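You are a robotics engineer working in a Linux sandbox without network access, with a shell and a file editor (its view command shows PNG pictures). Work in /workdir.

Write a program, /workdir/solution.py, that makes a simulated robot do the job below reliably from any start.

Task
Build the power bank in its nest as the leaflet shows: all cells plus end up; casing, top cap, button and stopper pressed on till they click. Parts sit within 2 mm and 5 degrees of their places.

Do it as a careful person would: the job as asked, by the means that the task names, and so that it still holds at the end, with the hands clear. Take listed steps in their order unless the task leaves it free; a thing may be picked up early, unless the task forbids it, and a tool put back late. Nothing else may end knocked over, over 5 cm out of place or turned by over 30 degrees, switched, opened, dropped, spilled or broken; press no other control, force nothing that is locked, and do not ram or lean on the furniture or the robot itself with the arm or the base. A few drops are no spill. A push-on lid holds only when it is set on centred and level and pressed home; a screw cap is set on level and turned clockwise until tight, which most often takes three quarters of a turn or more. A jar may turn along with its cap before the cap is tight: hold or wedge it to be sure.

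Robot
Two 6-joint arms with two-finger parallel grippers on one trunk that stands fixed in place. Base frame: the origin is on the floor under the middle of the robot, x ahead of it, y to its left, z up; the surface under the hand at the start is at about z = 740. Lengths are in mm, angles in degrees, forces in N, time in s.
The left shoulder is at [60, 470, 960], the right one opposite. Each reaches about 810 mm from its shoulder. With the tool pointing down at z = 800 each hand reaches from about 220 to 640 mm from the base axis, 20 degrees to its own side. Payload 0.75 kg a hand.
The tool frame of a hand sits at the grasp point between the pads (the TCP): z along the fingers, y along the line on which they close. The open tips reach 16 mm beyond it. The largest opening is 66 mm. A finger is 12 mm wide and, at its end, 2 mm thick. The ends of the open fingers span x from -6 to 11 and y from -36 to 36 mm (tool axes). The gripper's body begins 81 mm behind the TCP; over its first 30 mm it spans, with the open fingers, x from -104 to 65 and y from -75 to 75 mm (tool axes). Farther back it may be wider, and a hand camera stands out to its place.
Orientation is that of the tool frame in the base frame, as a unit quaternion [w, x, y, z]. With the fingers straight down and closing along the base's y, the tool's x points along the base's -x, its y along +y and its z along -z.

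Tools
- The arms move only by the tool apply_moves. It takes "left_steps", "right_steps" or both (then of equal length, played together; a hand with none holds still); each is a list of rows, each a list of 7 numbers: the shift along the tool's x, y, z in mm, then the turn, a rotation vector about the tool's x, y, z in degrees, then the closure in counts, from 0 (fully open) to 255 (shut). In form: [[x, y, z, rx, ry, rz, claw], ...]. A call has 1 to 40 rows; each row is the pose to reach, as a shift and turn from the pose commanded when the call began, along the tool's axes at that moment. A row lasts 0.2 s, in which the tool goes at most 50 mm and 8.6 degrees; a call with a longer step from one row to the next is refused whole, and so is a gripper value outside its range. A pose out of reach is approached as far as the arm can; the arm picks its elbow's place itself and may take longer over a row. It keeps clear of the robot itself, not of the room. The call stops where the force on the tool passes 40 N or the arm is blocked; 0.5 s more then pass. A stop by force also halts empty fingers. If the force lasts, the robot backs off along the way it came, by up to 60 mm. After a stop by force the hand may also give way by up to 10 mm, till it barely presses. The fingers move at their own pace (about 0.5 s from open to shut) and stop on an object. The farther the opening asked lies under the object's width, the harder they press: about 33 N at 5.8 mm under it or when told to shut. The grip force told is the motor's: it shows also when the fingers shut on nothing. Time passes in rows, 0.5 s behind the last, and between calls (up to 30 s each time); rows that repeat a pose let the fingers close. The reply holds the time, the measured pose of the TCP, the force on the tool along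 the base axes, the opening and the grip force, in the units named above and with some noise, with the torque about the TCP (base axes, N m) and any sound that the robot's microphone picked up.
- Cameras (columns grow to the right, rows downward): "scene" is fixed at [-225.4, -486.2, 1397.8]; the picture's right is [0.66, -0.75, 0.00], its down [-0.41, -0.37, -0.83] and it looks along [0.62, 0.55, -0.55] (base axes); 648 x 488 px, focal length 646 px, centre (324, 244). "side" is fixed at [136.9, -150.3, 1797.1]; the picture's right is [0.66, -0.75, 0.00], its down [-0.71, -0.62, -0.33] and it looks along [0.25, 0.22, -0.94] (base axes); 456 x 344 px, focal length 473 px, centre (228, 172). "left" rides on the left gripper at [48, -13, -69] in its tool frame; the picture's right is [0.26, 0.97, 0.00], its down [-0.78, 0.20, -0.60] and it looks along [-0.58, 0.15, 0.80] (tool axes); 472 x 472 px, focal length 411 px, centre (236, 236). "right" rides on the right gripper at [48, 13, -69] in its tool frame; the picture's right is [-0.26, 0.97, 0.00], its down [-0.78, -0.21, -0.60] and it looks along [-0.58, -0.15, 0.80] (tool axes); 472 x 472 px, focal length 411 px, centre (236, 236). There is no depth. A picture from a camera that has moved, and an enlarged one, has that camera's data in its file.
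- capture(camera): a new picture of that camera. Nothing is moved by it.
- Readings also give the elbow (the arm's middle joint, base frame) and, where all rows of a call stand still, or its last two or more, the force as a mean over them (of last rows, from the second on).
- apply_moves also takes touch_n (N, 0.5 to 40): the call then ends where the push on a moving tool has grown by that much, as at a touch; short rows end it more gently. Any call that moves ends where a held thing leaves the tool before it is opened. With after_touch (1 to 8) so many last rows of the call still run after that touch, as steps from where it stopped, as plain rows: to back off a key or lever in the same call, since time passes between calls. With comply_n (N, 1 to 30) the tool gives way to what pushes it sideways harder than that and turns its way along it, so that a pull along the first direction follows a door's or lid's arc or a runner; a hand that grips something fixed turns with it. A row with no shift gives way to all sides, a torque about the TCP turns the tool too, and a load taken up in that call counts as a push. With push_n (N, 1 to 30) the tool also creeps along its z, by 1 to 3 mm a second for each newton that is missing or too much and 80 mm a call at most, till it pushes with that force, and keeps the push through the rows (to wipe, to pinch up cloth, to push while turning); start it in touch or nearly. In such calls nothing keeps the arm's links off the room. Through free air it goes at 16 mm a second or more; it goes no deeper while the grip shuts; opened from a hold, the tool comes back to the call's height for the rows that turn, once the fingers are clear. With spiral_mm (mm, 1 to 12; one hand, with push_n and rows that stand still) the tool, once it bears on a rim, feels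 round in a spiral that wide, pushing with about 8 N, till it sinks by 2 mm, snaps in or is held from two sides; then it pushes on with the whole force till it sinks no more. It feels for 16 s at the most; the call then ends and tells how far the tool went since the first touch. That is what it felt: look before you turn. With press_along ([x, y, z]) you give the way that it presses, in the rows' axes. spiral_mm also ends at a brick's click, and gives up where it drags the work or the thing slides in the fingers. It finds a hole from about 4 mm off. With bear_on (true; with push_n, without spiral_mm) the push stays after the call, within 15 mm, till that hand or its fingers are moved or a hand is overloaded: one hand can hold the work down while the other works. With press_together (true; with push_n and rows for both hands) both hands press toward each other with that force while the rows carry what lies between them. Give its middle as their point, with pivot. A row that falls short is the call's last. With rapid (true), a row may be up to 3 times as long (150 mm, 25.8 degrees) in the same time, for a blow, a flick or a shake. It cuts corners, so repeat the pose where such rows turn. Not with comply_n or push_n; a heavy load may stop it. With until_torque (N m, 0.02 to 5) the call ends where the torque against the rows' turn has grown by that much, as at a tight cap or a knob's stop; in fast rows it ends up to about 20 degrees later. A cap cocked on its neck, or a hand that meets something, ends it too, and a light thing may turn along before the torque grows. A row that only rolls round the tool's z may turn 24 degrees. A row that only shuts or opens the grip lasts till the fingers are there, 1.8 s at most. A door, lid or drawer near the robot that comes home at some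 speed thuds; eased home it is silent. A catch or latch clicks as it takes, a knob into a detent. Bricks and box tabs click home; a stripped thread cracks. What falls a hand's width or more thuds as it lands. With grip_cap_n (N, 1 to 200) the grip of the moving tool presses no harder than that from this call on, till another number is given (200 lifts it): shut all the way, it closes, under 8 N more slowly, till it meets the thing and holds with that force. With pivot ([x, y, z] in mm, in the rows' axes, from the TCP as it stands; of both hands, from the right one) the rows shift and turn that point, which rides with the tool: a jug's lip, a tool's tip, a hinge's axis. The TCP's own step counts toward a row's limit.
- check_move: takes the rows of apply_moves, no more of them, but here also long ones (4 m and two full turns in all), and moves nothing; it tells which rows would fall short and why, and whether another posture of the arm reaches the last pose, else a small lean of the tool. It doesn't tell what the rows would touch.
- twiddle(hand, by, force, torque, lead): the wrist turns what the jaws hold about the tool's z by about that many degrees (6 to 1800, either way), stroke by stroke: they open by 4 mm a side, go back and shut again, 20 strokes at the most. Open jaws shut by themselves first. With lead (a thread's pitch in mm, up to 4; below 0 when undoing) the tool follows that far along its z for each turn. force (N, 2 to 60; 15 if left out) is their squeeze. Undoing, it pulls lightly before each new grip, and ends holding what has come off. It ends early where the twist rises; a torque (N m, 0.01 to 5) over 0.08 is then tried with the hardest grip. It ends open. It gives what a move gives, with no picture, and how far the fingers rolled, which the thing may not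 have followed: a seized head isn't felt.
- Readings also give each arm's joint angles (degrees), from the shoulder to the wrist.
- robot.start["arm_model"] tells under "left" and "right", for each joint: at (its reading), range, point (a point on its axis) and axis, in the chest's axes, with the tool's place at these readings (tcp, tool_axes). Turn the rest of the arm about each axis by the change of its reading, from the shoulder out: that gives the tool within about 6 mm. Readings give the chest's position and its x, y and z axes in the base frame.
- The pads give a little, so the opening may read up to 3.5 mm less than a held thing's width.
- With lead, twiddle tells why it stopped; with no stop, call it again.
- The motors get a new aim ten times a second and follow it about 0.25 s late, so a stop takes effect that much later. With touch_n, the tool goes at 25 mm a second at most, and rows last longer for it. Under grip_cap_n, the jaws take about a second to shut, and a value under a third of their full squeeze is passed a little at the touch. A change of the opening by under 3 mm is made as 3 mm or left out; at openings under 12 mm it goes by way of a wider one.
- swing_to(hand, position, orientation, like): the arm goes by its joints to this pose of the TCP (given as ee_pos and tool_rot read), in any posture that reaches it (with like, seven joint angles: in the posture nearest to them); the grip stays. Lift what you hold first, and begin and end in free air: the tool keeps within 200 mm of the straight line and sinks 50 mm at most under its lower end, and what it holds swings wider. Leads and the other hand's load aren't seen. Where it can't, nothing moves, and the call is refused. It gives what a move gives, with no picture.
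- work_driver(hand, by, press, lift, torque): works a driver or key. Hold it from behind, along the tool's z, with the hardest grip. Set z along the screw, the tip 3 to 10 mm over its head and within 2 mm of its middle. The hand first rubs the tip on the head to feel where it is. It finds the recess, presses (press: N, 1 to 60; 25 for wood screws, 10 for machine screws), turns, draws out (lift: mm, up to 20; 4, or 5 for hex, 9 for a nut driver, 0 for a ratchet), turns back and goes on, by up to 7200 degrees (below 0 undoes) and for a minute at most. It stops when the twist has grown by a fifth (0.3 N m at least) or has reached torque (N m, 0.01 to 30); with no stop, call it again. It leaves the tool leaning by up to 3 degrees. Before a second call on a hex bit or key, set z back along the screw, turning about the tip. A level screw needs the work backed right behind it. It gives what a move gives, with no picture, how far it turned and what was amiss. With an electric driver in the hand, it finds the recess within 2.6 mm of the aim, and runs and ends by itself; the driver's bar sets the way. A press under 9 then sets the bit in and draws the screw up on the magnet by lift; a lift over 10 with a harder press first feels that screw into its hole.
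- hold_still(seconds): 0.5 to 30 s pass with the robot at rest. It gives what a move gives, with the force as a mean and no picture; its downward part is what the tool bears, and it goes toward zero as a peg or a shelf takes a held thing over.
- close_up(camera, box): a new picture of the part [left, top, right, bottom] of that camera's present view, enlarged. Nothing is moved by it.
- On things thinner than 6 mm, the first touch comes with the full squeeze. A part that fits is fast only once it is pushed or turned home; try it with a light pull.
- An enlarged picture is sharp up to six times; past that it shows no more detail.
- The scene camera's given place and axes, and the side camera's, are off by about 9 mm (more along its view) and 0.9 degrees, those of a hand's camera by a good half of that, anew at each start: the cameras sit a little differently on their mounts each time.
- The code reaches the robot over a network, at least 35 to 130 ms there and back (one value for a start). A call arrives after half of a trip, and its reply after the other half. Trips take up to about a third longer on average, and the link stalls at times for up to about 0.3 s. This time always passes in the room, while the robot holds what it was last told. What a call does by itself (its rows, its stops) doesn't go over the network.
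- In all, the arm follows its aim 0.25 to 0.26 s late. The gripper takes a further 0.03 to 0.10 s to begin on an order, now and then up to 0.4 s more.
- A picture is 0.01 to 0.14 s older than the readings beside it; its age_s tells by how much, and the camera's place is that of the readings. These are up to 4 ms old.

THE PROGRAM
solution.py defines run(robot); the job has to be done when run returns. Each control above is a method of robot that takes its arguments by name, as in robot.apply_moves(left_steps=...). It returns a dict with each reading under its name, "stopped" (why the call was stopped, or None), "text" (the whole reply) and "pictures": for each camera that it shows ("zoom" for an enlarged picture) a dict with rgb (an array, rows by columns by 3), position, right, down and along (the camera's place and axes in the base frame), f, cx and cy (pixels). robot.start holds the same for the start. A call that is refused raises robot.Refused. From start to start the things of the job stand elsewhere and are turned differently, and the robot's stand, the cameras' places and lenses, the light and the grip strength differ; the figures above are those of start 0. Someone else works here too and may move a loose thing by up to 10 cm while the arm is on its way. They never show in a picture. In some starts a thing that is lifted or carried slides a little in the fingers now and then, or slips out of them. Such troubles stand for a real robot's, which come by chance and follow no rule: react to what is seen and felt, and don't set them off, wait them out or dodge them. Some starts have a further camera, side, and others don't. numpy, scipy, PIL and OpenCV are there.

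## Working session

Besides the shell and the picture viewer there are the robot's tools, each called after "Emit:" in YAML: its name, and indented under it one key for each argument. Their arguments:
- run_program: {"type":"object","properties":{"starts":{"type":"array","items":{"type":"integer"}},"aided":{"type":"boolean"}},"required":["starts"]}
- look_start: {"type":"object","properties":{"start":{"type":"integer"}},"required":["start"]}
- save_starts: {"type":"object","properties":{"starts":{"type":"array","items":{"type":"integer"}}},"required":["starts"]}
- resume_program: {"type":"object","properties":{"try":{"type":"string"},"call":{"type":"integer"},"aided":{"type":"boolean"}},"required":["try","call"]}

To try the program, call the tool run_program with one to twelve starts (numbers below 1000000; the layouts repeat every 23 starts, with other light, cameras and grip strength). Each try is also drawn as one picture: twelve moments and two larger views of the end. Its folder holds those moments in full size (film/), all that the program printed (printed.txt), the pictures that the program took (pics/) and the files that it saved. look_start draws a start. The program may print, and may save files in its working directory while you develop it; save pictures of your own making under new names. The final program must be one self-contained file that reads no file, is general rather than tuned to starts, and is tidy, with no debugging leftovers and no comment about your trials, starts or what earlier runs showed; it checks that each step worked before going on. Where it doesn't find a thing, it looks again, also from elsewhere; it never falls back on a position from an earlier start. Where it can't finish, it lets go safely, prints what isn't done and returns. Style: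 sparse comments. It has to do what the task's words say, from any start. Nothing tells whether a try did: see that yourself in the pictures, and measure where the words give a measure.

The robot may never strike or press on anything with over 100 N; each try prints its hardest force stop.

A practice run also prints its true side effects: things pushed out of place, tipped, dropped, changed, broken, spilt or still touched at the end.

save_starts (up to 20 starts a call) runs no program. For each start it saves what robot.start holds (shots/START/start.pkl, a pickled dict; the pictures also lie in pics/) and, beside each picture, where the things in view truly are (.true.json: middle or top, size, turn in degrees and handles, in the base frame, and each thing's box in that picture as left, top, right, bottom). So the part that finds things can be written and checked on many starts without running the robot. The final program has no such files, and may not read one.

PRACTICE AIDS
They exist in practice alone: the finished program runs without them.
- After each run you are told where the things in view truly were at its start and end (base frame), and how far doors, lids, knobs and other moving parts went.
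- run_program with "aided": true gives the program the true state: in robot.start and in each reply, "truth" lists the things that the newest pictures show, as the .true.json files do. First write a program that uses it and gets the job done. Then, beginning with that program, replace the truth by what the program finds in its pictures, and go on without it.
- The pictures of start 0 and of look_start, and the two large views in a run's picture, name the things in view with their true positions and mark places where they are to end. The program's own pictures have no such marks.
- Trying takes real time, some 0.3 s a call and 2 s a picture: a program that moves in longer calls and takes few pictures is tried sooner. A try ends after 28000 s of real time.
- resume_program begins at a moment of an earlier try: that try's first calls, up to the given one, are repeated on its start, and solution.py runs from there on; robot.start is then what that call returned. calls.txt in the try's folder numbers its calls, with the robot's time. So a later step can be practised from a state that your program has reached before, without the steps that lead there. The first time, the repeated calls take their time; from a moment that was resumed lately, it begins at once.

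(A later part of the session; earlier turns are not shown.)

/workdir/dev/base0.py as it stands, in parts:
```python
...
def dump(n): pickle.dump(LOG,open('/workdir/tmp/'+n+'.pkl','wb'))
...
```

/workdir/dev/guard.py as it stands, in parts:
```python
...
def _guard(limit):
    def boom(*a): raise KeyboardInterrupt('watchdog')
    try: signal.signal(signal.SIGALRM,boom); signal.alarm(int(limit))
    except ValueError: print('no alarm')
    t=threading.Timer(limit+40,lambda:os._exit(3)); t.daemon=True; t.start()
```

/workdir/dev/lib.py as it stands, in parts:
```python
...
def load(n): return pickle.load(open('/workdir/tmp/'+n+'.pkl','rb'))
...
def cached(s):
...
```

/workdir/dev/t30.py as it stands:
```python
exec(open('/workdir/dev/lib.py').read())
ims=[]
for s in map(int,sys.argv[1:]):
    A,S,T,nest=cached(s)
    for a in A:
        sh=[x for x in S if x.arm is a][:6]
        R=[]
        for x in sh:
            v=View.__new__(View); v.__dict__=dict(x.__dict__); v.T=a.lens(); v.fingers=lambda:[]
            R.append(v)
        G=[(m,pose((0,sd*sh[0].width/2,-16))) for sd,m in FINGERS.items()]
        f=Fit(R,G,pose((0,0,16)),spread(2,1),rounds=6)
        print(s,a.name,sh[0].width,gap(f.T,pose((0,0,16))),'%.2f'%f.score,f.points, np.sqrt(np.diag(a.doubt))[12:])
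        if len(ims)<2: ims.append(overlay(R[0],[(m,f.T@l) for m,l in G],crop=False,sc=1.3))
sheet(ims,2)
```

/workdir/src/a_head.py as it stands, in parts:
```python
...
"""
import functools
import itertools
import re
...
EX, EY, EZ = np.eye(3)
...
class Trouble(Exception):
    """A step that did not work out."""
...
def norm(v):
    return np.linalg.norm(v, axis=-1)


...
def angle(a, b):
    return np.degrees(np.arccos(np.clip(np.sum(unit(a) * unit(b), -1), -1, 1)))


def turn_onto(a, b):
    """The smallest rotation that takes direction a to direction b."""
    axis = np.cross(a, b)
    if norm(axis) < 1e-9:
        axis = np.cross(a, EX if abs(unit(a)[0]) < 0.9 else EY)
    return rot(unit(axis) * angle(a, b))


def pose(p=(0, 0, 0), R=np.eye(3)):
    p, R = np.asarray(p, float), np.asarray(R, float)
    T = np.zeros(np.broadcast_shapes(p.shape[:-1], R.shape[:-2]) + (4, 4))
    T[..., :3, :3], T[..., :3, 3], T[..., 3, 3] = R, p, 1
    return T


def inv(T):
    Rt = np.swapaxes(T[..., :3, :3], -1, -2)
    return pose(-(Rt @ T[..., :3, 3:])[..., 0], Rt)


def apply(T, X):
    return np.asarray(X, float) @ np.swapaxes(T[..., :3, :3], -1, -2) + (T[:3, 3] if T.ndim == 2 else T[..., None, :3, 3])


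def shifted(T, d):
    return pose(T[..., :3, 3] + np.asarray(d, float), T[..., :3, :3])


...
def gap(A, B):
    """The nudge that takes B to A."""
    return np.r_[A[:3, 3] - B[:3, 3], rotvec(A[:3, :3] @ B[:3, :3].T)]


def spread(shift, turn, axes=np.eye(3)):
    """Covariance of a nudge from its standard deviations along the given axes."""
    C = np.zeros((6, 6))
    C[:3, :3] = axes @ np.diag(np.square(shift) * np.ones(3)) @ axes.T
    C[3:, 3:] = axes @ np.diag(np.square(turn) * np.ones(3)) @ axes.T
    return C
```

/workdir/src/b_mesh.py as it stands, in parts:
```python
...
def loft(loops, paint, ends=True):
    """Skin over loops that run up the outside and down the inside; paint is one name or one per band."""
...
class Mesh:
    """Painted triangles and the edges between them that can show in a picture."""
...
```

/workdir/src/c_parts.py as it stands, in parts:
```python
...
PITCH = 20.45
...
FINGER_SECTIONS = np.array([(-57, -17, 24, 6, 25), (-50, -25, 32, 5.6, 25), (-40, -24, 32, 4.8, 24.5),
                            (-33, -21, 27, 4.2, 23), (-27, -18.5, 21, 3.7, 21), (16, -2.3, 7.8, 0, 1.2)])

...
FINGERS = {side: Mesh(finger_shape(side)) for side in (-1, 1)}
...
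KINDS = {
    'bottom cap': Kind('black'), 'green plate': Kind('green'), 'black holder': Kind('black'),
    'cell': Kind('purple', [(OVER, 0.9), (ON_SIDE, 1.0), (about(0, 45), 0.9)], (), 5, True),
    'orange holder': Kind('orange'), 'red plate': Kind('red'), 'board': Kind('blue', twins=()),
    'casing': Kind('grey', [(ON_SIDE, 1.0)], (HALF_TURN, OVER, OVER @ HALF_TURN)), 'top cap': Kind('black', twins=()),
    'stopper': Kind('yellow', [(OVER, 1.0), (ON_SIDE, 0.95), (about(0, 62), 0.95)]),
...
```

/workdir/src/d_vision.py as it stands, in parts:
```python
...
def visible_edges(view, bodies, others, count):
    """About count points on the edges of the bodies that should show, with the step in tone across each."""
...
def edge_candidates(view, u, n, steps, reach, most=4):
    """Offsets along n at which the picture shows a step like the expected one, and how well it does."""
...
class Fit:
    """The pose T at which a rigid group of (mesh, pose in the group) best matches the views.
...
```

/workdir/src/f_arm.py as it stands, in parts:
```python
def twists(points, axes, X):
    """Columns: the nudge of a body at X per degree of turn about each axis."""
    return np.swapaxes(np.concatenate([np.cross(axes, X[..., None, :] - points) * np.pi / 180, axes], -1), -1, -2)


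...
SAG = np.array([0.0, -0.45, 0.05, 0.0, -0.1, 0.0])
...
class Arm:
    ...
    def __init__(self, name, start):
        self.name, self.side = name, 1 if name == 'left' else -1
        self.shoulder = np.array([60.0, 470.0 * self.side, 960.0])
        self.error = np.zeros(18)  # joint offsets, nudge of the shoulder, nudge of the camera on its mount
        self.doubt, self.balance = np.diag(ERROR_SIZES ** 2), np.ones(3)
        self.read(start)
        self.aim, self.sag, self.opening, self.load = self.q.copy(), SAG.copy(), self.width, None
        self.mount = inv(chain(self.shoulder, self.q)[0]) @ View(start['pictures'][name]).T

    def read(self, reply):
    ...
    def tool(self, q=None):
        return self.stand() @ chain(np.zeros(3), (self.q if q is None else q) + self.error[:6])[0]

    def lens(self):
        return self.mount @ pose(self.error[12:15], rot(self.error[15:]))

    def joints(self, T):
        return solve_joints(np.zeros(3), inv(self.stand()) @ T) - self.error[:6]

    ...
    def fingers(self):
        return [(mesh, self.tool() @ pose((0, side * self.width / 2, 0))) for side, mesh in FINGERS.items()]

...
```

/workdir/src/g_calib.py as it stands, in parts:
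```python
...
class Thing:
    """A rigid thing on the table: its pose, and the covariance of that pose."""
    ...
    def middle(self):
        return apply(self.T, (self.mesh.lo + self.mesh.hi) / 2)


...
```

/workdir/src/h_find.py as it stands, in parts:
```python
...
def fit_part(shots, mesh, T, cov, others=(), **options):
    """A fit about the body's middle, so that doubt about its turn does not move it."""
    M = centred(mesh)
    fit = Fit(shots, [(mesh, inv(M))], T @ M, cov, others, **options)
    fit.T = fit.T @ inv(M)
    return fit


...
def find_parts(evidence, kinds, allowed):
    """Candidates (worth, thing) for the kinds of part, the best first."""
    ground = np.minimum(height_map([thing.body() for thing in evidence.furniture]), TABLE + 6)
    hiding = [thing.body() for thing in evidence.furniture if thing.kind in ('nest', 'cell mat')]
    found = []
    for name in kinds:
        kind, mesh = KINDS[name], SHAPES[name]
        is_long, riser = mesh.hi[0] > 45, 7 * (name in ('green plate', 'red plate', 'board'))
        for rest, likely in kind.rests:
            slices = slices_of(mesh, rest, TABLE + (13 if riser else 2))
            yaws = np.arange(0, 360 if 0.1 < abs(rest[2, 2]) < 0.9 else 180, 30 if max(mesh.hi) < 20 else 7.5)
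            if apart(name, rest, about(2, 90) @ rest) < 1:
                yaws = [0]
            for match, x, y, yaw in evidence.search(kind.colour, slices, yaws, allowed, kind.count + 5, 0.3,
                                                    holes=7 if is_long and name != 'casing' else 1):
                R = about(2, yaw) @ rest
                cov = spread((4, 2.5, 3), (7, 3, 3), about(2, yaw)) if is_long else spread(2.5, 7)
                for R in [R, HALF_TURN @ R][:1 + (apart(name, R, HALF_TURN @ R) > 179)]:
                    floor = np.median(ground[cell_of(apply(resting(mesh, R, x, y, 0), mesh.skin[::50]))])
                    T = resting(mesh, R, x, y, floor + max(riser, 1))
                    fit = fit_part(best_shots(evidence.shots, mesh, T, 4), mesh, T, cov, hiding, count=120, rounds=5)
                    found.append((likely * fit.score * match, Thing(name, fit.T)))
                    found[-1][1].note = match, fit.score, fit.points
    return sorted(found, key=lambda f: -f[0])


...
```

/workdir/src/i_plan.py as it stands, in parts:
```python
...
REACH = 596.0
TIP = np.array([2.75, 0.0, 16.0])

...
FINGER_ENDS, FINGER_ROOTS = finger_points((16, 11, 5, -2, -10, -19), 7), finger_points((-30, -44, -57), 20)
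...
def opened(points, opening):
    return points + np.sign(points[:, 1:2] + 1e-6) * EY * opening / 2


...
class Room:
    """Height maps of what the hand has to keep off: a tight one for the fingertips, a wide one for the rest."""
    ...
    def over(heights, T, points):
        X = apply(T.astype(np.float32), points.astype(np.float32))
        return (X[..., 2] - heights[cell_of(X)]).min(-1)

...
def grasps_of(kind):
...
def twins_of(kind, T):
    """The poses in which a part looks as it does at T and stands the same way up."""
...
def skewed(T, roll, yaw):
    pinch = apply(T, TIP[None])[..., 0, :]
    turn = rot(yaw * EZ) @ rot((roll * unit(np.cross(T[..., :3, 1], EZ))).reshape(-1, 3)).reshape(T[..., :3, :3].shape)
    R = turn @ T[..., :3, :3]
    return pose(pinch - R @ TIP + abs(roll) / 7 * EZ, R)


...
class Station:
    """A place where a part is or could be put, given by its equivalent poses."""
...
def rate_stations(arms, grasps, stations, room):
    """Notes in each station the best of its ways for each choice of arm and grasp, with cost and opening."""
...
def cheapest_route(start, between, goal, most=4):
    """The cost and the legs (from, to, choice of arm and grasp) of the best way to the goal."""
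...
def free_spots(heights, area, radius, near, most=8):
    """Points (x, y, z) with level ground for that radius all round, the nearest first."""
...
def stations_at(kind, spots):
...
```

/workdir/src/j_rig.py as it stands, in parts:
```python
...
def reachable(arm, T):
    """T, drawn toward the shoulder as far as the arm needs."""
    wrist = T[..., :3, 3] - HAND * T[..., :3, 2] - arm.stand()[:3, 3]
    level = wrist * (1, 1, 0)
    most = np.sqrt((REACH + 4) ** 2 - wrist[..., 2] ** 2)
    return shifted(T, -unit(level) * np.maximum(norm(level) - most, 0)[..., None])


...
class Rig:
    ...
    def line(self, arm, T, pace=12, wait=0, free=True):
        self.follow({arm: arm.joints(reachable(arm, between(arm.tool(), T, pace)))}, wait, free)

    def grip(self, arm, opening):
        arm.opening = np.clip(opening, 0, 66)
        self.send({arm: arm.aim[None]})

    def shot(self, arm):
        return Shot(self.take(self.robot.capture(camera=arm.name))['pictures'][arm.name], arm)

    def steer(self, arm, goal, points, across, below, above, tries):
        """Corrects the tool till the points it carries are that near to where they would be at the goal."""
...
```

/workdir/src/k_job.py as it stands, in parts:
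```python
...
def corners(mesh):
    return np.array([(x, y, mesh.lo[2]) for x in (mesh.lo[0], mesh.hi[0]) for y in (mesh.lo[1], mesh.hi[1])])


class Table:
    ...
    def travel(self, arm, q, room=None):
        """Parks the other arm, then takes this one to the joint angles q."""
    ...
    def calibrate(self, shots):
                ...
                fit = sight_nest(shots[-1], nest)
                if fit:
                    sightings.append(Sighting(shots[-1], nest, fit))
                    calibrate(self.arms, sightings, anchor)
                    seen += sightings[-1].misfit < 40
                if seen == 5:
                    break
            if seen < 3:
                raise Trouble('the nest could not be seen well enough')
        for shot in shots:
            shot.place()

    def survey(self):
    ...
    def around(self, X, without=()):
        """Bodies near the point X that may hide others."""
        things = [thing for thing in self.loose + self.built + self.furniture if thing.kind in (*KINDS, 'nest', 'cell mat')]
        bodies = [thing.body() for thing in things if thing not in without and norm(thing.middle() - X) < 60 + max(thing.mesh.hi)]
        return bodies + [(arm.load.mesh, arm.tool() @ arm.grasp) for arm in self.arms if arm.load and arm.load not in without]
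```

```bash
cd /workdir; python3 - <<'E'
import re
def sub(f,a,b,n=1):
    s=open(f).read(); assert a in s,(f,a); open(f,'w').write(s.replace(a,b,n))
sub('src/c_parts.py',"(-33, -21, 27, 4.2, 23), (-27, -18.5, 21, 3.7, 21), (16, -2.3, 7.8, 0, 1.2)])","(-33, -21, 28, 4.2, 23), (-27, -18.5, 23.3, 3.7, 21), (16, -2.3, 8.4, 0, 1.2)])")
sub('src/i_plan.py',"TIP = np.array([2.75, 0.0, 16.0])","TIP = np.array([3.0, 0.0, 16.0])")
sub('src/a_head.py',"import functools\n","import copy\nimport functools\n")
sub('src/f_arm.py',"self.aim, self.sag, self.opening, self.load = self.q.copy(), SAG.copy(), self.width, None","self.aim, self.sag, self.opening = self.q.copy(), SAG.copy(), self.width\n        self.load = self.grasp = None  # the thing held, and its pose in the tool frame")
open('src/g_calib.py','a').write('''

def calibrate_on_fingers(arm, shots):
    """Refines the camera's place on the hand from how it sees the open fingers."""
    views = [copy.copy(shot) for shot in shots]
    for view in views:
        view.T, view.fingers = arm.lens(), list
    tip = pose(16 * EZ)
    fit = Fit(views, [(mesh, pose((0, side * shots[0].width / 2, -16))) for side, mesh in FINGERS.items()], tip, spread(1.5, 0.7))
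    if fit.score > 0.45:
        L = arm.lens()
        J = np.c_[np.zeros((6, 12)), np.eye(6, 3) @ L[:3, :3], twists(L[:3, 3], L[:3, :3].T, tip[:3, 3])]
        gain = arm.doubt @ J.T @ np.linalg.inv(J @ arm.doubt @ J.T + spread((0.25, 0.2, 0.4), (0.2, 0.4, 0.3)))
        arm.error, arm.doubt = arm.error + gain @ gap(tip, fit.T), arm.doubt - gain @ J @ arm.doubt
''')
sub('src/k_job.py',"""                raise Trouble('the nest could not be seen well enough')
""","""                raise Trouble('the nest could not be seen well enough')
        for arm in self.arms:
            calibrate_on_fingers(arm, [shot for shot in shots if shot.arm is arm][:6])
""")
E
OMP_NUM_THREADS=1 timeout 300 python3 dev/t30.py 0 1 2 3 5 22; python3 - <<'E'
import cv2,glob
print(glob.glob('/workdir/runs/00*/pics/*zoom*')[:20])
E
ls pics | head -30
```

```text
0 left 66.0 [ 0.22 -0.08 -1.01 -0.1  -2.74 -0.18] 0.57 372 [0.77 0.8  0.51 0.11 0.41 0.53]
0 right 66.0 [ 0.3   0.45 -0.35  0.34 -2.61 -0.43] 0.60 384 [0.97 0.87 0.98 0.14 0.41 0.54]
1 left 66.1 [-0.11 -0.23 -0.44 -0.26 -2.62 -0.09] 0.60 420 [0.87 0.86 0.59 0.12 0.4  0.54]
1 right 66.1 [ 0.17 -0.75 -2.02  0.03 -2.26 -0.79] 0.59 342 [0.87 0.81 0.66 0.14 0.41 0.53]
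2 left 66.0 [ 0.29  0.41 -0.25 -0.2  -2.58  0.39] 0.59 342 [0.79 0.76 0.54 0.11 0.4  0.53]
2 right 66.0 [ 0.98 -0.19 -0.52 -0.14 -2.38 -0.77] 0.56 456 [0.9  0.8  0.72 0.13 0.4  0.53]
3 left 66.1 [ 0.54 -0.28  0.5  -0.33 -2.76 -0.26] 0.57 348 [0.75 0.73 0.53 0.1  0.4  0.53]
3 right 66.1 [ 0.7  -0.1   0.43  0.1  -2.25  0.26] 0.62 348 [0.77 0.83 1.01 0.13 0.41 0.54]
5 left 66.1 [-0.03 -1.31  1.54 -0.49 -2.77  0.27] 0.55 420 [0.96 0.98 0.7  0.14 0.4  0.53]
5 right 66.1 [ 0.13  0.13 -0.36  0.25 -2.58  0.33] 0.57 444 [0.9  0.82 0.63 0.13 0.4  0.53]
22 left 66.0 [ 0.26  0.14 -3.42  0.25 -2.28  1.03] 0.60 360 [0.84 0.88 0.56 0.12 0.41 0.53]
22 right 66.0 [ 0.62  0.47 -0.28  0.69 -2.41  0.52] 0.56 324 [0.76 0.78 0.63 0.12 0.4  0.54]
['/workdir/runs/005_start7/pics/106_zoom.png', '/workdir/runs/005_start7/pics/075_zoom.png', '/workdir/runs/005_start7/pics/106_zoom.json', '/workdir/runs/005_start7/pics/024_zoom.json', '/workdir/runs/005_start7/pics/064_zoom.json', '/workdir/runs/005_start7/pics/033_zoom.png', '/workdir/runs/005_start7/pics/111_zoom.json', '/workdir/runs/005_start7/pics/015_zoom.json', '/workdir/runs/005_start7/pics/097_zoom.png', '/workdir/runs/005_start7/pics/060_zoom.json', '/workdir/runs/005_start7/pics/051_zoom.json', '/workdir/runs/005_start7/pics/055_zoom.json', '/workdir/runs/005_start7/pics/051_zoom.png', '/workdir/runs/005_start7/pics/010_zoom.json', '/workdir/runs/005_start7/pics/097_zoom.json', '/workdir/runs/005_start7/pics/102_zoom.png', '/workdir/runs/005_start7/pics/069_zoom.json', '/workdir/runs/005_start7/pics/084_zoom.json', '/workdir/runs/005_start7/pics/037_zoom.png', '/workdir/runs/005_start7/pics/064_zoom.png']
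```

View /workdir/tmp/m1.png

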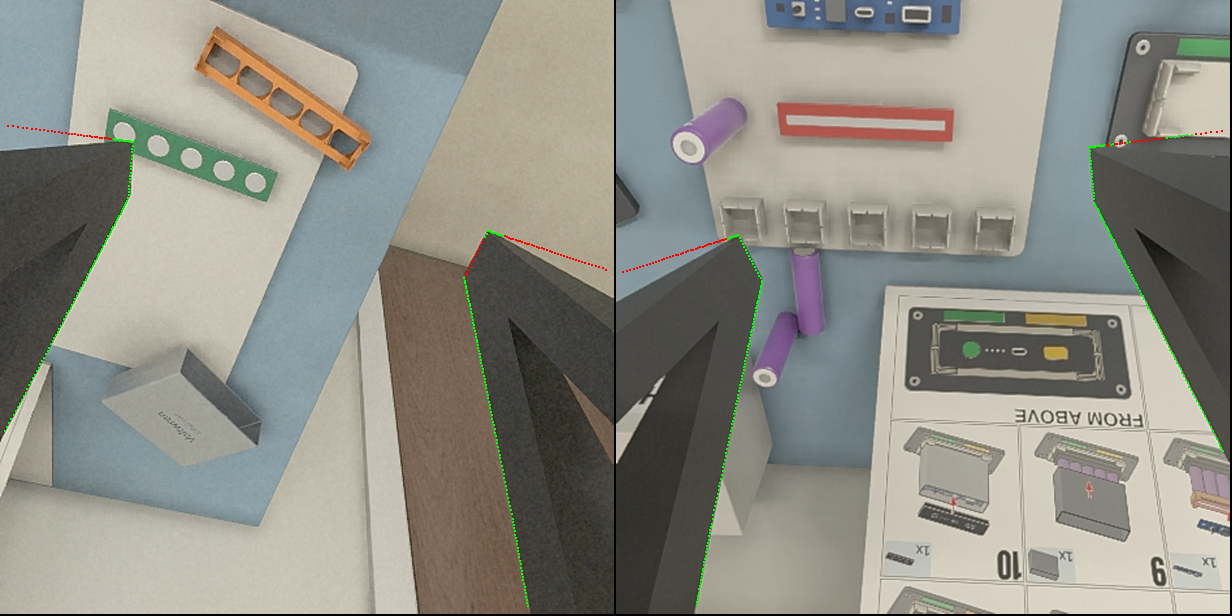

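```bash
cd /workdir; cat > dev/t31.py <<'E'
exec(open('/workdir/dev/lib.py').read())
D=[]
for s in (0,2,3,22):
    A,S,T,nest=cached(s)
    for a in A:
        R=[]
        for x in [x for x in S if x.arm is a][:2]:
            v=copy.copy(x); v.T=a.lens(); v.fingers=list; R.append(v)
        D.append(R)
def mk(x0,x1,xo,tx0=-2.3,tx1=7.8):
    G=[]
    for sd in(-1,1):
        L=[]
        for z,a,b,c,i,o in((-50,x0-6,x1+8,xo+6,5.6,25),(-27,x0,x1,xo,3.7,21),(16,tx0,tx1,tx1,0,1.2)):
            l=np.array([(c,o,z),(a,o,z),(a,i,z),(b,i,z)])*(1,sd,1); L.append(l[::sd])
        G.append((Mesh(loft(L,'finger')),pose((0,sd*33,-16))))
    return G
for x0 in(-18.5,-17,-20):
  for x1,xo in((21,21),(21,17),(21,14),(21,11),(18,14),(18,18),(15,15)):
    G=mk(x0,x1,xo); F=[Fit(R,G,pose((0,0,16)),spread(.8,.3),rounds=3) for R in D]
    print(x0,x1,xo,'%.2f'%np.mean([f.score for f in F]),np.mean([gap(f.T,pose((0,0,16))) for f in F],0))
E
OMP_NUM_THREADS=1 timeout 300 python3 dev/t31.py
```

```text
-18.5 21 21 0.43 [ 1.09  0.05 -0.45 -0.02 -0.84 -0.03]
-18.5 21 17 0.47 [ 0.93  0.05 -0.33 -0.16 -0.55  0.05]
-18.5 21 14 0.50 [ 0.98  0.11 -0.15 -0.14 -0.53  0.06]
-18.5 21 11 0.49 [ 0.94  0.08 -0.24 -0.29 -0.54  0.19]
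-18.5 18 14 0.52 [ 1.05  0.02  0.1  -0.15 -1.12 -0.11]
-18.5 18 18 0.40 [ 0.76  0.04  0.12  0.04 -0.12 -0.09]
-18.5 15 15 0.63 [ 0.92  0.04 -0.27 -0.08 -1.28 -0.11]
-17 21 21 0.60 [ 0.79  0.06  0.13  0.   -0.09 -0.04]
-17 21 17 0.66 [ 0.78  0.03 -0.02 -0.06  0.02 -0.17]
-17 21 14 0.64 [ 0.86  0.09  0.18  0.05 -0.06  0.09]
-17 21 11 0.64 [ 0.86  0.09  0.16  0.04 -0.03  0.06]
-17 18 14 0.58 [ 0.89  0.09  0.36  0.05 -0.09  0.07]
-17 18 18 0.52 [ 0.67  0.07 -0.62  0.01 -0.06 -0.04]
-17 15 15 0.66 [ 0.86  0.07  0.48  0.   -0.22 -0.03]
-20 21 21 0.34 [ 0.97  0.06  0.25 -0.21 -0.14  0.06]
-20 21 17 0.38 [ 0.85  0.09  0.07  0.26  0.27 -0.16]
-20 21 14 0.41 [ 0.9   0.04  0.24 -0.27 -0.2  -0.04]
-20 21 11 0.41 [ 0.95  0.06  0.3  -0.26 -0.1   0.05]
-20 18 14 0.33 [ 0.81 -0.01  0.26 -0.4  -0.47  0.19]
-20 18 18 0.34 [ 0.6  -0.01  0.15 -0.19  0.81  0.02]
-20 15 15 0.46 [ 0.81  0.02  0.1  -0.2  -0.73 -0.27]
```

```bash
cd /workdir; python3 - <<'E'
def sub(f,a,b,n=1):
    s=open(f).read(); assert a in s,(f,a); open(f,'w').write(s.replace(a,b,n))
sub('src/c_parts.py',"(-33, -21, 28, 4.2, 23), (-27, -18.5, 23.3, 3.7, 21), (16, -2.3, 8.4, 0, 1.2)])","(-33, -19.5, 24, 4.2, 23), (-27, -16.4, 18, 3.7, 21), (16, -1.5, 8.6, 0, 1.2)])")
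sub('src/i_plan.py',"TIP = np.array([3.0, 0.0, 16.0])","TIP = np.array([3.5, 0.0, 16.0])")
sub('src/a_head.py',"import copy\n","")
s=open('src/g_calib.py').read(); open('src/g_calib.py','w').write(s[:s.index("\n\ndef calibrate_on_fingers")])
sub('src/k_job.py',"""        for arm in self.arms:
            calibrate_on_fingers(arm, [shot for shot in shots if shot.arm is arm][:6])
""","")
sub('src/h_find.py',"                    found[-1][1].note = match, fit.score, fit.points\n","")
E
cat > src/l_work.py <<'E'


class Step:
    """A step of the leaflet: the part, what it goes on, its seat there, how far over that it first can touch, and its play."""

    def __init__(self, kind, base, seat, entry, play, clicks=False):
        self.kind, self.base, self.seat, self.entry, self.play, self.clicks = kind, base, pose(seat), entry, play, clicks


STEPS = [
    Step('bottom cap', 'nest', (0, 0, 0), 8.7, 0.6),
    Step('green plate', 'bottom cap', (0, 0, 3), 8, 0.4),
    Step('black holder', 'bottom cap', (0, 0, 5), 6, 0.4),
    *[Step('cell', 'black holder', (k * PITCH, 0, 0.6), 11.4, 1.0) for k in range(-2, 3)],
    Step('orange holder', 'black holder', (0, 0, 57.6), 8, 1.0),
    Step('red plate', 'orange holder', (0, 0, 10.25), 4.75, 0.6),
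    Step('board', 'orange holder', (0, 0, 12.35), 2.65, 0.5),
    Step('casing', 'bottom cap', (0, 0, 3.5), 82.2, 0.6, True),
    Step('top cap', 'casing', (0, 0, 76.8), 5.3, 0.5, True),
    Step('button', 'top cap', (32, 0, 5.15), 4.9, 0.7, True),
    Step('stopper', 'top cap', (-28, 0, 4.8), 5.3, 0.7, True),
]


def backed(T, distance, aside=0.0):
    return T @ pose((0, aside, -distance))


def unspun(kind, T, like):
    """T, for a round part turned about its axis to be most like the other pose."""
    return pose(T[:3, 3], turn_onto(like[:3, 2], T[:3, 2]) @ like[:3, :3]) if KINDS[kind].is_round else T


class Leg:
    """One carry of a part: by which arm and grasp, and the ways in which it is taken and put down."""

    def __init__(self, thing, arms, source, target, choice):
        grasps = grasps_of(thing.kind)
        self.arm, self.grasp, self.opening = arms[choice // len(grasps)], grasps[choice % len(grasps)], source.opening[choice]
        start, skew = source.ways[source.way[choice]]
        self.hold = inv(thing.T) @ skewed(start @ self.grasp.T, *skew)
        self.end = target.ways[target.way[choice]][0] @ inv(start) @ thing.T
        self.release = target.opening[choice]


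class Builder(Table):

    def part(self, kind):
        return next(thing for thing in [self.nest] + self.built if thing.kind == kind)

    def seat(self, step):
        return self.part(step.base).T @ step.seat

    def route(self, thing, step):
        """The cost of the best way for a thing to its seat, and the first leg of it."""
        grasps, heights = grasps_of(thing.kind), self.heights([thing])
        room = Room(heights, heights if thing.kind == 'cell' else self.heights([thing], built=False))
        start = Station(twins_of(thing.kind, thing.T))
        goal = Station(twins_of(thing.kind, self.seat(step)))
        rate_stations(self.arms, grasps, [start, goal], room)
        goal.cost[~np.tile([grasp.last for grasp in grasps], 2)] = np.inf
        cost, legs = cheapest_route(start, [], goal)
        if cost > 6.5:
            radius = norm((thing.mesh.hi - thing.mesh.lo)[[0, 2]]) / 2 + 6
            stops = stations_at(thing.kind, free_spots(heights, self.area, radius, (self.nest.T[0, 3] - 130, 0)))
            if stops:
                rate_stations(self.arms, grasps, stops, room)
                cost, legs = cheapest_route(start, stops, goal)
        if not legs:
            return np.inf, None
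        leg = Leg(thing, self.arms, *legs[0])
        leg.last = len(legs) == 1
        return cost, leg

    def refit(self, thing, shots, cov):
        fit = fit_part(shots, thing.mesh, thing.T, cov, self.around(thing.middle(), [thing]))
        fit.T = unspun(thing.kind, fit.T, thing.T)
        return fit

    def pick(self, thing, leg):
        arm, rig = leg.arm, self.rig
        arm.opening = leg.opening
        self.travel(arm, arm.joints(reachable(arm, shifted(backed(thing.T @ leg.hold, 45, 30 * arm.side), 25 * EZ))))
        shots = [rig.shot(arm)]
        thing.T = self.refit(thing, shots, spread(3, 3)).T
        rig.line(arm, backed(thing.T @ leg.hold, 22), 15, wait=1)
        shots.append(rig.shot(arm))
        thing.T = self.refit(thing, shots, spread(1.5, 2)).T
        goal = thing.T @ leg.hold
        rig.line(arm, backed(goal, 1), 6)
        rig.steer(arm, goal, TIP[None], 1.2, 0.7, 0.7, 6)
        taken = inv(arm.tool()) @ thing.T
        rig.grip(arm, 0)
        arm.load, arm.grasp = thing, taken
        self.loose.remove(thing)
        rig.line(arm, shifted(arm.tool(), 30 * EZ), 10)

    def sight_load(self, arm, shot, cov):
        thing = arm.load
        thing.T = arm.tool() @ arm.grasp
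        fit = self.refit(thing, [shot], cov)
        arm.grasp = inv(arm.tool()) @ fit.T
        return fit

    def hover(self, step, leg):
        """Brings the load over its seat, and sees from both sides of it how the two lie."""
        arm, rig, base = leg.arm, self.rig, self.part(step.base)
        relative = inv(base.T) @ leg.end
        shots = []
        for side in (1, -1):
            goal = shifted(base.T @ relative, (step.entry + 14) * EZ) @ inv(arm.grasp) @ pose((0, 22 * side * arm.side, 0))
            if shots:
                rig.line(arm, goal, 15, wait=1)
            else:
                self.travel(arm, arm.joints(reachable(arm, goal)))
            shots.append(rig.shot(arm))
            self.sight_load(arm, shots[-1], spread(1, (1, 1, 2)) if side > 0 else spread(0.5, 0.5))
        base.T = self.refit(base, shots, spread((1.5, 1.5, 0.7), (0.3, 0.3, 1.5))).T
        return base.T @ relative
E
cat > dev/hooks.py <<'E'


# ------------------------------------------------ dev hooks
import pickle,time,sys,traceback,os
np.set_printoptions(precision=2,suppress=True,linewidth=200)
_LOG=open('log.txt','w',buffering=1); _N=[0]; _TRUTH={}; _PIC=[0]; _T0=time.time()
_KIND={'bottom cap':'bottom cap','green contact plate':'green plate','black cell holder':'black holder','round cell':'cell','orange cell holder':'orange holder','red contact plate':'red plate','control board':'board','outer casing':'casing','top cap':'top cap','power button':'button','dust stopper':'stopper'}
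def say(*a): print('[%d]'%_N[0],*a,file=_LOG)
class Spy:
    def __init__(s,r): s._r=r; s.start=r.start; s.Refused=r.Refused
    def __getattr__(s,name):
        f=getattr(s._r,name)
        def g(**kw):
            r=f(**kw); _N[0]+=1
            if name=='capture': _TRUTH['now']=r.get('truth',[])
            else:
                h=[k[:-6] for k in kw if k.endswith('_steps')]; o={k:v for k,v in kw.items() if not k.endswith('_steps')}
                extra=[l for l in r['text'].split('\n') if not re.match(r'(time|left_|right_|chest)',l) and l.strip()]
                for a in h[:1] or ['left','right']:
                    print('   %d t%.0f/%.0f %s n%d'%(_N[0],r['time'],time.time()-_T0,a[0],len(kw.get(a+'_steps',[]))),r[a+'_ee_pos'],'F',r[a+'_contact_force'],'w',r[a+'_grip_width'],r[a+'_gripper_force'],o or '',r['stopped'] or '',' | '.join(extra),file=_LOG)
            return r
        return g
def truth_of(kind,X):
    c=[t for t in _TRUTH.get('now',[]) if _KIND.get(t['name'],t['name'])==kind]
    t=min(c,key=lambda t:norm(np.subtract(t['centre'],X)),default=None)
    return t and '%s yaw %g tilt %g z%s'%(t['centre'],t['yaw'],t['tilt'],t['foot_top_z'])
def told(T,mesh):
    return '%s yaw %.1f tilt %.1f'%(apply(T,(mesh.lo+mesh.hi)/2).round(1),np.degrees(np.arctan2(T[1,0],T[0,0])),angle(T[:3,2],EZ))
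def draw(view,bodies,others=(),name=''):
    im=np.ascontiguousarray(view.rgb[...,::-1]); im=cv2.resize((255*(im/255.)**.7).astype(np.uint8),None,fx=1.5,fy=1.5,interpolation=cv2.INTER_CUBIC)
    if bodies:
        X,u,n,st=visible_edges(view,list(bodies),[*others,*view.fingers()],500)
        if len(u):
            o,s=edge_candidates(view,u,n,st,3); ok=(s*np.exp(-.5*(o/.8)**2)).max(1)>.3
            for p,k in zip(u*1.5,ok): im[max(int(p[1])-1,0):int(p[1])+1,max(int(p[0])-1,0):int(p[0])+1]=(0,255,0) if k else (0,0,255)
    _PIC[0]+=1; cv2.putText(im,'%d [%d] %s'%(_PIC[0],_N[0],name),(3,18),0,.6,(0,255,255),2); os.makedirs('fits',exist_ok=True); cv2.imwrite('fits/%03d.jpg'%_PIC[0],im)
_refit=Builder.refit
def refit(self,thing,shots,cov,*a,**k):
    f=_refit(self,thing,shots,cov,*a,**k)
    draw(shots[-1],[(thing.mesh,f.T)],self.around(thing.middle(),[thing]),thing.kind+' %.2f'%f.score)
    say('fit#%d'%_PIC[0],thing.kind,'s%.2f n%d'%(f.score,f.points),'moved',gap(f.T,thing.T),told(f.T,thing.mesh),'TRUE',truth_of(thing.kind,thing.middle()))
    return f
Builder.refit=refit
def save(job,name):
    th=lambda L:[(t.kind,t.T,{k:v for k,v in t.__dict__.items() if k not in('kind','T','mesh','shots')}) for t in L]
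    D=dict(call=_N[0],arms=[{k:v for k,v in a.__dict__.items() if k!='load'} for a in job.arms],loads=[a.load and th([a.load]) for a in job.arms],furniture=th(job.furniture),loose=th(job.loose),built=th(job.built),area=job.area,fixed=job.fixed)
    pickle.dump(D,open('%s.pkl'%name,'wb')); say('SAVED',name,'call',_N[0])
class _Start:
    def __init__(s,st): s.start=st
def restore(robot,path,start):
    D=pickle.load(open(path,'rb')); job=Builder(_Start(pickle.load(open('/workdir/shots/%d/start.pkl'%start,'rb')))); job.rig.robot=robot; _N[0]=D['call']
    def th(L):
        out=[]
        for k,T,d in L: out.append(Thing(k,T)); out[-1].__dict__.update(d)
        return out
    for a,d,l in zip(job.arms,D['arms'],D['loads']): a.__dict__.update(d); a.load=l and th(l)[0]
    job.furniture,job.loose,job.built,job.area,job.fixed=th(D['furniture']),th(D['loose']),th(D['built']),D['area'],D['fixed']; job.nest=job.furniture[0]
    return job
E
cat > dev/x11.py <<'E'
def place(job,step,leg):
    arm,rig=leg.arm,job.rig; thing=arm.load
    seat=job.hover(step,leg); pts=apply(arm.grasp,corners(thing.mesh))
    at=lambda h: shifted(seat,h*EZ)@inv(arm.grasp)
    def rep(t): X=apply(inv(seat)@arm.tool(),pts)-corners(thing.mesh); say(t,'off',X.mean(0),'corners z',X[:,2],'y',X[[0,2],1])
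    rig.line(arm,at(step.entry+3),6); rep('over')
    ok=rig.steer(arm,at(step.entry+1.5),pts,step.play*.7,1,1.5,14); rep('steered %s'%ok)
    tips=job.room().over(job.heights(),at(0),opened(FINGER_ENDS,arm.width)); low=max(-tips,0); say('release at',low)
    rig.line(arm,at(low-1.5),2.5,free=False); rep('down')
    job.sight_load(arm,rig.shot(arm),spread(1,1)); pts=apply(arm.grasp,corners(thing.mesh)); rep('seen')
    rig.grip(arm,leg.release); arm.load=None; thing.T=seat; job.built.append(thing)
    rig.line(arm,backed(arm.tool(),40),10)
    f=job.refit(thing,[rig.shot(arm)],spread(2,3)); say('RESULT',thing.kind,gap(f.T,seat))
def run(robot):
    _guard(900); robot=Spy(robot); job=Builder(robot)
    job.survey(); save(job,'s0')
    for t in job.loose: say(t.kind,told(t.T,t.mesh))
    for k,step in enumerate(STEPS[:4]):
        (c,leg),thing=min(((job.route(t,step),t) for t in job.loose if t.kind==step.kind),key=lambda x:x[0][0])
        say('==',step.kind,'cost',c,leg.arm.name,'last',leg.last,'grasp',leg.grasp.T[:3,3],leg.grasp.T[:3,2],leg.opening,leg.release)
        job.pick(thing,leg); save(job,'h%d'%k); place(job,step,leg); save(job,'s%d'%(k+1))
E
dev/build.sh src/*.py dev/guard.py dev/hooks.py dev/x11.py
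```

```text
1712 solution.py
```

Emit:
run_program:
  starts: [22]
  aided: true

```text
start 22: the program crashed; ended at 107 s after 55 calls; force stops 0; side effects: pb foot is still touched; picture: runs/019_start22/film.png
truly, at the start (base frame, mm): bottom cap middle [419.0, 186.0, 745.0], turned 46.0 degrees; green contact plate middle [387.0, 331.0, 754.0], turned -94.0 degrees; black cell holder middle [312.0, 185.0, 746.0], turned 84.0 degrees; round cell middle [504.0, 2.0, 778.0], turned -27.0 degrees; round cell middle [345.0, -52.0, 778.0], turned -70.0 degrees; round cell middle [572.0, -145.0, 778.0], turned -90.0 degrees; round cell middle [685.0, -176.0, 772.0], turned -38.0 degrees; round cell middle [364.0, -237.0, 778.0], turned 158.0 degrees; orange cell holder middle [567.0, 195.0, 751.0], turned 73.0 degrees; red contact plate middle [508.0, -145.0, 754.0], turned -90.0 degrees; control board middle [452.0, -145.0, 758.0], turned -90.0 degrees; outer casing middle [389.0, 87.0, 754.0], turned 24.0 degrees; top cap middle [398.0, -328.0, 745.0], turned -5.0 degrees; power button middle [466.0, -10.0, 746.0], turned -51.0 degrees; dust stopper middle [280.0, -85.0, 746.0], turned -45.0 degrees; cell mat middle [450.0, -145.0, 750.0], turned -90.0 degrees
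truly, at the end (base frame, mm): bottom cap middle [510.0, 76.0, 772.0], turned -90.0 degrees; green contact plate middle [387.0, 331.0, 754.0], turned -94.0 degrees; black cell holder middle [312.0, 185.0, 746.0], turned 84.0 degrees; round cell middle [504.0, 2.0, 778.0], turned -27.0 degrees; round cell middle [345.0, -52.0, 778.0], turned -70.0 degrees; round cell middle [572.0, -145.0, 778.0], turned -90.0 degrees; round cell middle [685.0, -176.0, 772.0], turned -38.0 degrees; round cell middle [364.0, -237.0, 778.0], turned 158.0 degrees; orange cell holder middle [567.0, 195.0, 751.0], turned 73.0 degrees; red contact plate middle [508.0, -145.0, 754.0], turned -90.0 degrees; control board middle [452.0, -145.0, 758.0], turned -90.0 degrees; outer casing middle [390.0, 85.0, 754.0], turned 24.0 degrees; top cap middle [398.0, -328.0, 745.0], turned -5.0 degrees; power button middle [466.0, -10.0, 746.0], turned -51.0 degrees; dust stopper middle [280.0, -85.0, 746.0], turned -45.0 degrees; leaflet middle [718.0, 122.0, 873.0], turned -89.0 degrees
Traceback (most recent call last):
  File "solution.py", line 1712, in run
    job.pick(thing,leg); save(job,'h%d'%k); place(job,step,leg); save(job,'s%d'%(k+1))
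                                            ~~~~~^^^^^^^^^^^^^^
  File "solution.py", line 1694, in place
    seat=job.hover(step,leg); pts=apply(arm.grasp,corners(thing.mesh))
  File "solution.py", line 1626, in hover
    base.T = self.refit(base, shots, spread((1.5, 1.5, 0.7), (0.3, 0.3, 1.5))).T
             ~~~~~~~~~~^^^^^^^^^^^^^^^^^^^^^^^^^^^^^^^^^^^^^^^^^^^^^^^^^^^^^^^
  File "solution.py", line 1672, in refit
    f=_refit(self,thing,shots,cov,*a,**k)
  File "solution.py", line 1585, in refit
    fit.T = unspun(thing.kind, fit.T, thing.T)
            ~~~~~~^^^^^^^^^^^^^^^^^^^^^^^^^^^^
  File "solution.py", line 1539, in unspun
    return pose(T[:3, 3], turn_onto(like[:3, 2], T[:3, 2]) @ like[:3, :3]) if KINDS[kind].is_round else T
                                                                              ~~~~~^^^^^^
KeyError: 'nest'
```

```bash
cd /workdir; cut -c1-230 runs/019_start22/log.txt | tail -60; head -5 runs/019_start22/calls.txt; tail -3 runs/019_start22/calls.txt; cat > dev/fits.py <<'E'
import sys,cv2,glob,numpy as np
d=glob.glob('/workdir/runs/%s*'%sys.argv[1])[0]; cols=int(sys.argv[2]); ids=[]
for a in sys.argv[3:]:
    ids+=range(int(a.split('-')[0]),int(a.split('-')[-1])+1)
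ims=[cv2.imread('%s/fits/%03d.jpg'%(d,i)) for i in ids]; w=min(708,1560//cols)
ims=[cv2.resize(i,(w,w),interpolation=cv2.INTER_AREA) for i in ims if i is not None]
while len(ims)%cols: ims.append(ims[0]*0)
cv2.imwrite('/workdir/tmp/m1.png',np.vstack([np.hstack(ims[i:i+cols]) for i in range(0,len(ims),cols)]))
E
python3 dev/fits.py 019 2 1-4
```

```text
   1 t3/2 l n11 [250.9, 429.0, 993.2] F [3.1, -0.8, 0.9] w 66.0 0.1   left joints allow a turn about the tool's z of: [180.0, -160.0]
   2 t4/3 l n5 [248.1, 428.8, 986.4] F [1.6, 0.6, 1.2] w 66.0 0.1   left joints allow a turn about the tool's z of: [180.0, -160.0] | right joints allow a turn about the tool's z of: [140.0, -200.0]
   5 t6/6 l n6 [427.0, 427.0, 984.1] F [-5.9, 0.7, -1.0] w 66.0 0.0   left joints allow a turn about the tool's z of: [180.0, -170.0] | right joints allow a turn about the tool's z of: [110.0, -240.0]
   8 t8/9 l n6 [437.9, 268.3, 989.6] F [-5.9, 3.2, -2.5] w 66.0 0.1   left joints allow a turn about the tool's z of: [200.0, -140.0] | right joints allow a turn about the tool's z of: [120.0, -220.0]
   11 t10/11 l n7 [418.2, 98.9, 989.7] F [-6.2, 7.3, -3.2] w 66.0 0.1   left joints allow a turn about the tool's z of: [200.0, -140.0] | right joints allow a turn about the tool's z of: [160.0, -180.0]
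   14 t12/14 l n6 [248.7, 49.6, 994.7] F [4.1, -6.8, 2.4] w 66.0 0.0   left joints allow a turn about the tool's z of: [240.0, -110.0] | right joints allow a turn about the tool's z of: [160.0, -180.0]
   17 t14/17 l n6 [249.8, 239.3, 995.0] F [3.9, -5.1, 2.1] w 66.0 0.1   left joints allow a turn about the tool's z of: [220.0, -120.0] | right joints allow a turn about the tool's z of: [140.0, -200.0]
   20 t18/22 r n7 [242.9, -430.3, 993.0] F [3.8, 0.7, 0.8] w 66.0 0.1   right joints allow a turn about the tool's z of: [160.0, -180.0]
   21 t23/26 l n25 [404.4, 29.6, 908.0] F [-1.7, 3.9, 0.7] w 66.0 0.0   left joints allow a turn about the tool's z of: [80.0, -260.0]
   23 t27/30 l n16 [466.5, 248.6, 919.8] F [6.0, -2.4, -1.3] w 66.0 0.2   left joints allow a turn about the tool's z of: [30.0, -320.0]
   25 t32/35 l n18 [539.1, 236.8, 910.0] F [-12.0, 1.7, 0.2] w 66.0 0.1   left joints allow a turn about the tool's z of: [140.0, -200.0]
   27 t36/39 l n18 [334.9, 154.5, 922.3] F [4.3, -3.3, -1.1] w 66.0 0.0   left joints allow a turn about the tool's z of: [230.0, -110.0]
   29 t40/43 l n17 [496.7, 75.1, 875.6] F [-8.8, 7.1, -0.6] w 66.0 0.0   left joints allow a turn about the tool's z of: [300.0, -40.0]
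   31 t44/47 l n15 [248.8, 423.5, 994.7] F [4.8, -0.9, 1.0] w 66.0 0.0   left joints allow a turn about the tool's z of: [180.0, -160.0]
   32 t50/51 r n29 [420.0, 2.0, 885.4] F [-3.2, -6.0, 1.2] w 66.0 0.0   right joints allow a turn about the tool's z of: [260.0, -90.0]
   34 t57/57 r n30 [459.4, -67.8, 906.1] F [-7.8, -3.9, 0.3] w 66.0 0.0   right joints allow a turn about the tool's z of: [190.0, -150.0]
   36 t63/62 r n23 [461.1, -94.1, 920.6] F [5.6, 4.3, -2.8] w 66.0 0.1   right joints allow a turn about the tool's z of: [340.0, -10.0]
   38 t66/66 r n14 [424.5, 61.1, 883.3] F [-0.4, -1.9, 1.1] w 66.0 0.1   right joints allow a turn about the tool's z of: [280.0, -60.0]
   40 t69/69 r n10 [533.6, -51.7, 926.7] F [1.7, 1.6, -2.9] w 66.0 0.0   right joints allow a turn about the tool's z of: [300.0, -40.0]
[41] SAVED s0 call 41
[41] green plate [388.3 333.6 754.3] yaw 86.2 tilt 0.0
[41] board [ 454.2 -142.1  758.5] yaw -89.8 tilt 0.0
[41] top cap [ 401.9 -326.1  744. ] yaw -4.4 tilt 3.4
[41] red plate [ 510.7 -142.   754. ] yaw 91.3 tilt 0.0
[41] orange holder [568.1 198.1 750.2] yaw 73.5 tilt 3.3
[41] cell [ 365.8 -234.5  781.2] yaw -0.4 tilt 0.3
[41] black holder [313.  187.5 746.9] yaw 84.4 tilt 0.2
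[41] button [467.9  -7.2 750.3] yaw -2.6 tilt 177.3
[41] stopper [282.5 -82.2 746.7] yaw 132.9 tilt 3.4
[41] cell [505.9   4.9 777.9] yaw 1.3 tilt 0.7
[41] cell [ 687.6 -173.2  771.8] yaw -0.8 tilt 0.7
[41] cell [ 573.9 -142.1  778.5] yaw -1.2 tilt 0.7
[41] casing [390.7  90.1 754.9] yaw 24.5 tilt 91.4
[41] cell [347.3 -49.4 777.7] yaw -2.4 tilt 0.5
[41] bottom cap [420.4 188.7 745.7] yaw 45.8 tilt 0.9
[41] == bottom cap cost 2.6402375539083303 left last True grasp [ 7.52  0.   20.34] [-0.26  0.   -0.97] 39.0 39.0
   42 t85/91 r n25 [241.6, -430.2, 993.0] F [4.4, 1.4, 1.4] w 66.0 0.0   right joints allow a turn about the tool's z of: [160.0, -180.0]
   43 t90/95 l n21 [422.8, 154.7, 822.7] F [-3.8, 4.4, -0.5] w 39.0 0.2   left joints allow a turn about the tool's z of: [90.0, -250.0]
[44] fit#1 bottom cap s0.80 n138 moved [ 0.63  0.88  1.27 -1.46 -0.4   0.43] [420.9 189.7 747. ] yaw 46.2 tilt 0.7 TRUE [419.0, 186.0, 745.0] yaw 46 tilt 0 z[740.0, 751.0]
   45 t92/97 l n5 [407.5, 181.3, 782.3] F [4.5, -5.4, -2.5] w 39.0 0.0   left joints allow a turn about the tool's z of: [90.0, -250.0]
[46] fit#2 bottom cap s0.57 n337 moved [ 0.49  0.12  0.62  0.02 -1.45 -0.18] [421.3 189.8 747.6] yaw 46.0 tilt 1.5 TRUE [419.0, 186.0, 745.0] yaw 46 tilt 0 z[740.0, 751.0]
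   47 t93/99 l n4 [411.0, 187.8, 760.9] F [0.7, -1.7, 2.2] w 39.0 0.1   left joints allow a turn about the tool's z of: [100.0, -250.0]
   48 t94/99 l n1 [411.6, 188.6, 760.6] F [1.4, -0.4, -0.7] w 39.0 0.3   left joints allow a turn about the tool's z of: [100.0, -250.0]
   49 t95/100 l n1 [412.0, 188.8, 760.8] F [0.4, -0.3, -0.3] w 24.4 31.5   left joints allow a turn about the tool's z of: [100.0, -250.0]
   50 t96/102 l n4 [412.0, 188.7, 790.1] F [-0.4, 1.2, -4.3] w 24.4 30.9   left joints allow a turn about the tool's z of: [90.0, -250.0]
[50] SAVED h0 call 50
   51 t105/112 l n40 [470.9, 85.8, 797.1] F [-0.3, -0.1, 4.6] w 24.0 30.7   left joints allow a turn about the tool's z of: [290.0, -50.0]
   52 t106/113 l n1 [471.2, 85.4, 797.1] F [1.3, 0.0, 6.7] w 24.0 30.7   left joints allow a turn about the tool's z of: [290.0, -50.0]
[53] fit#3 bottom cap s0.52 n178 moved [ 0.24  1.34 -3.53  0.01  0.67  0.21] [469.3  77.9 775.1] yaw -89.7 tilt 0.9 TRUE [468.0, 75.0, 774.0] yaw -90 tilt 0 z[769.0, 780.0]
   54 t107/116 l n4 [512.1, 86.3, 795.9] F [-8.0, 5.8, 0.3] w 24.0 30.5   left joints allow a turn about the tool's z of: [290.0, -50.0]
[55] fit#4 bottom cap s0.52 n178 moved [-0.14  0.33 -0.6   0.15  0.12 -0.02] [510.6  79.4 773. ] yaw -89.9 tilt 0.8 TRUE [510.0, 76.0, 773.0] yaw -90 tilt 1 z[766.0, 779.0]
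1 2.8 s apply_moves
2 4.4 s apply_moves
3 4.4 s capture
4 4.5 s capture
5 6.3 s apply_moves
53 105.9 s capture
54 107.3 s apply_moves
55 107.4 s capture
```

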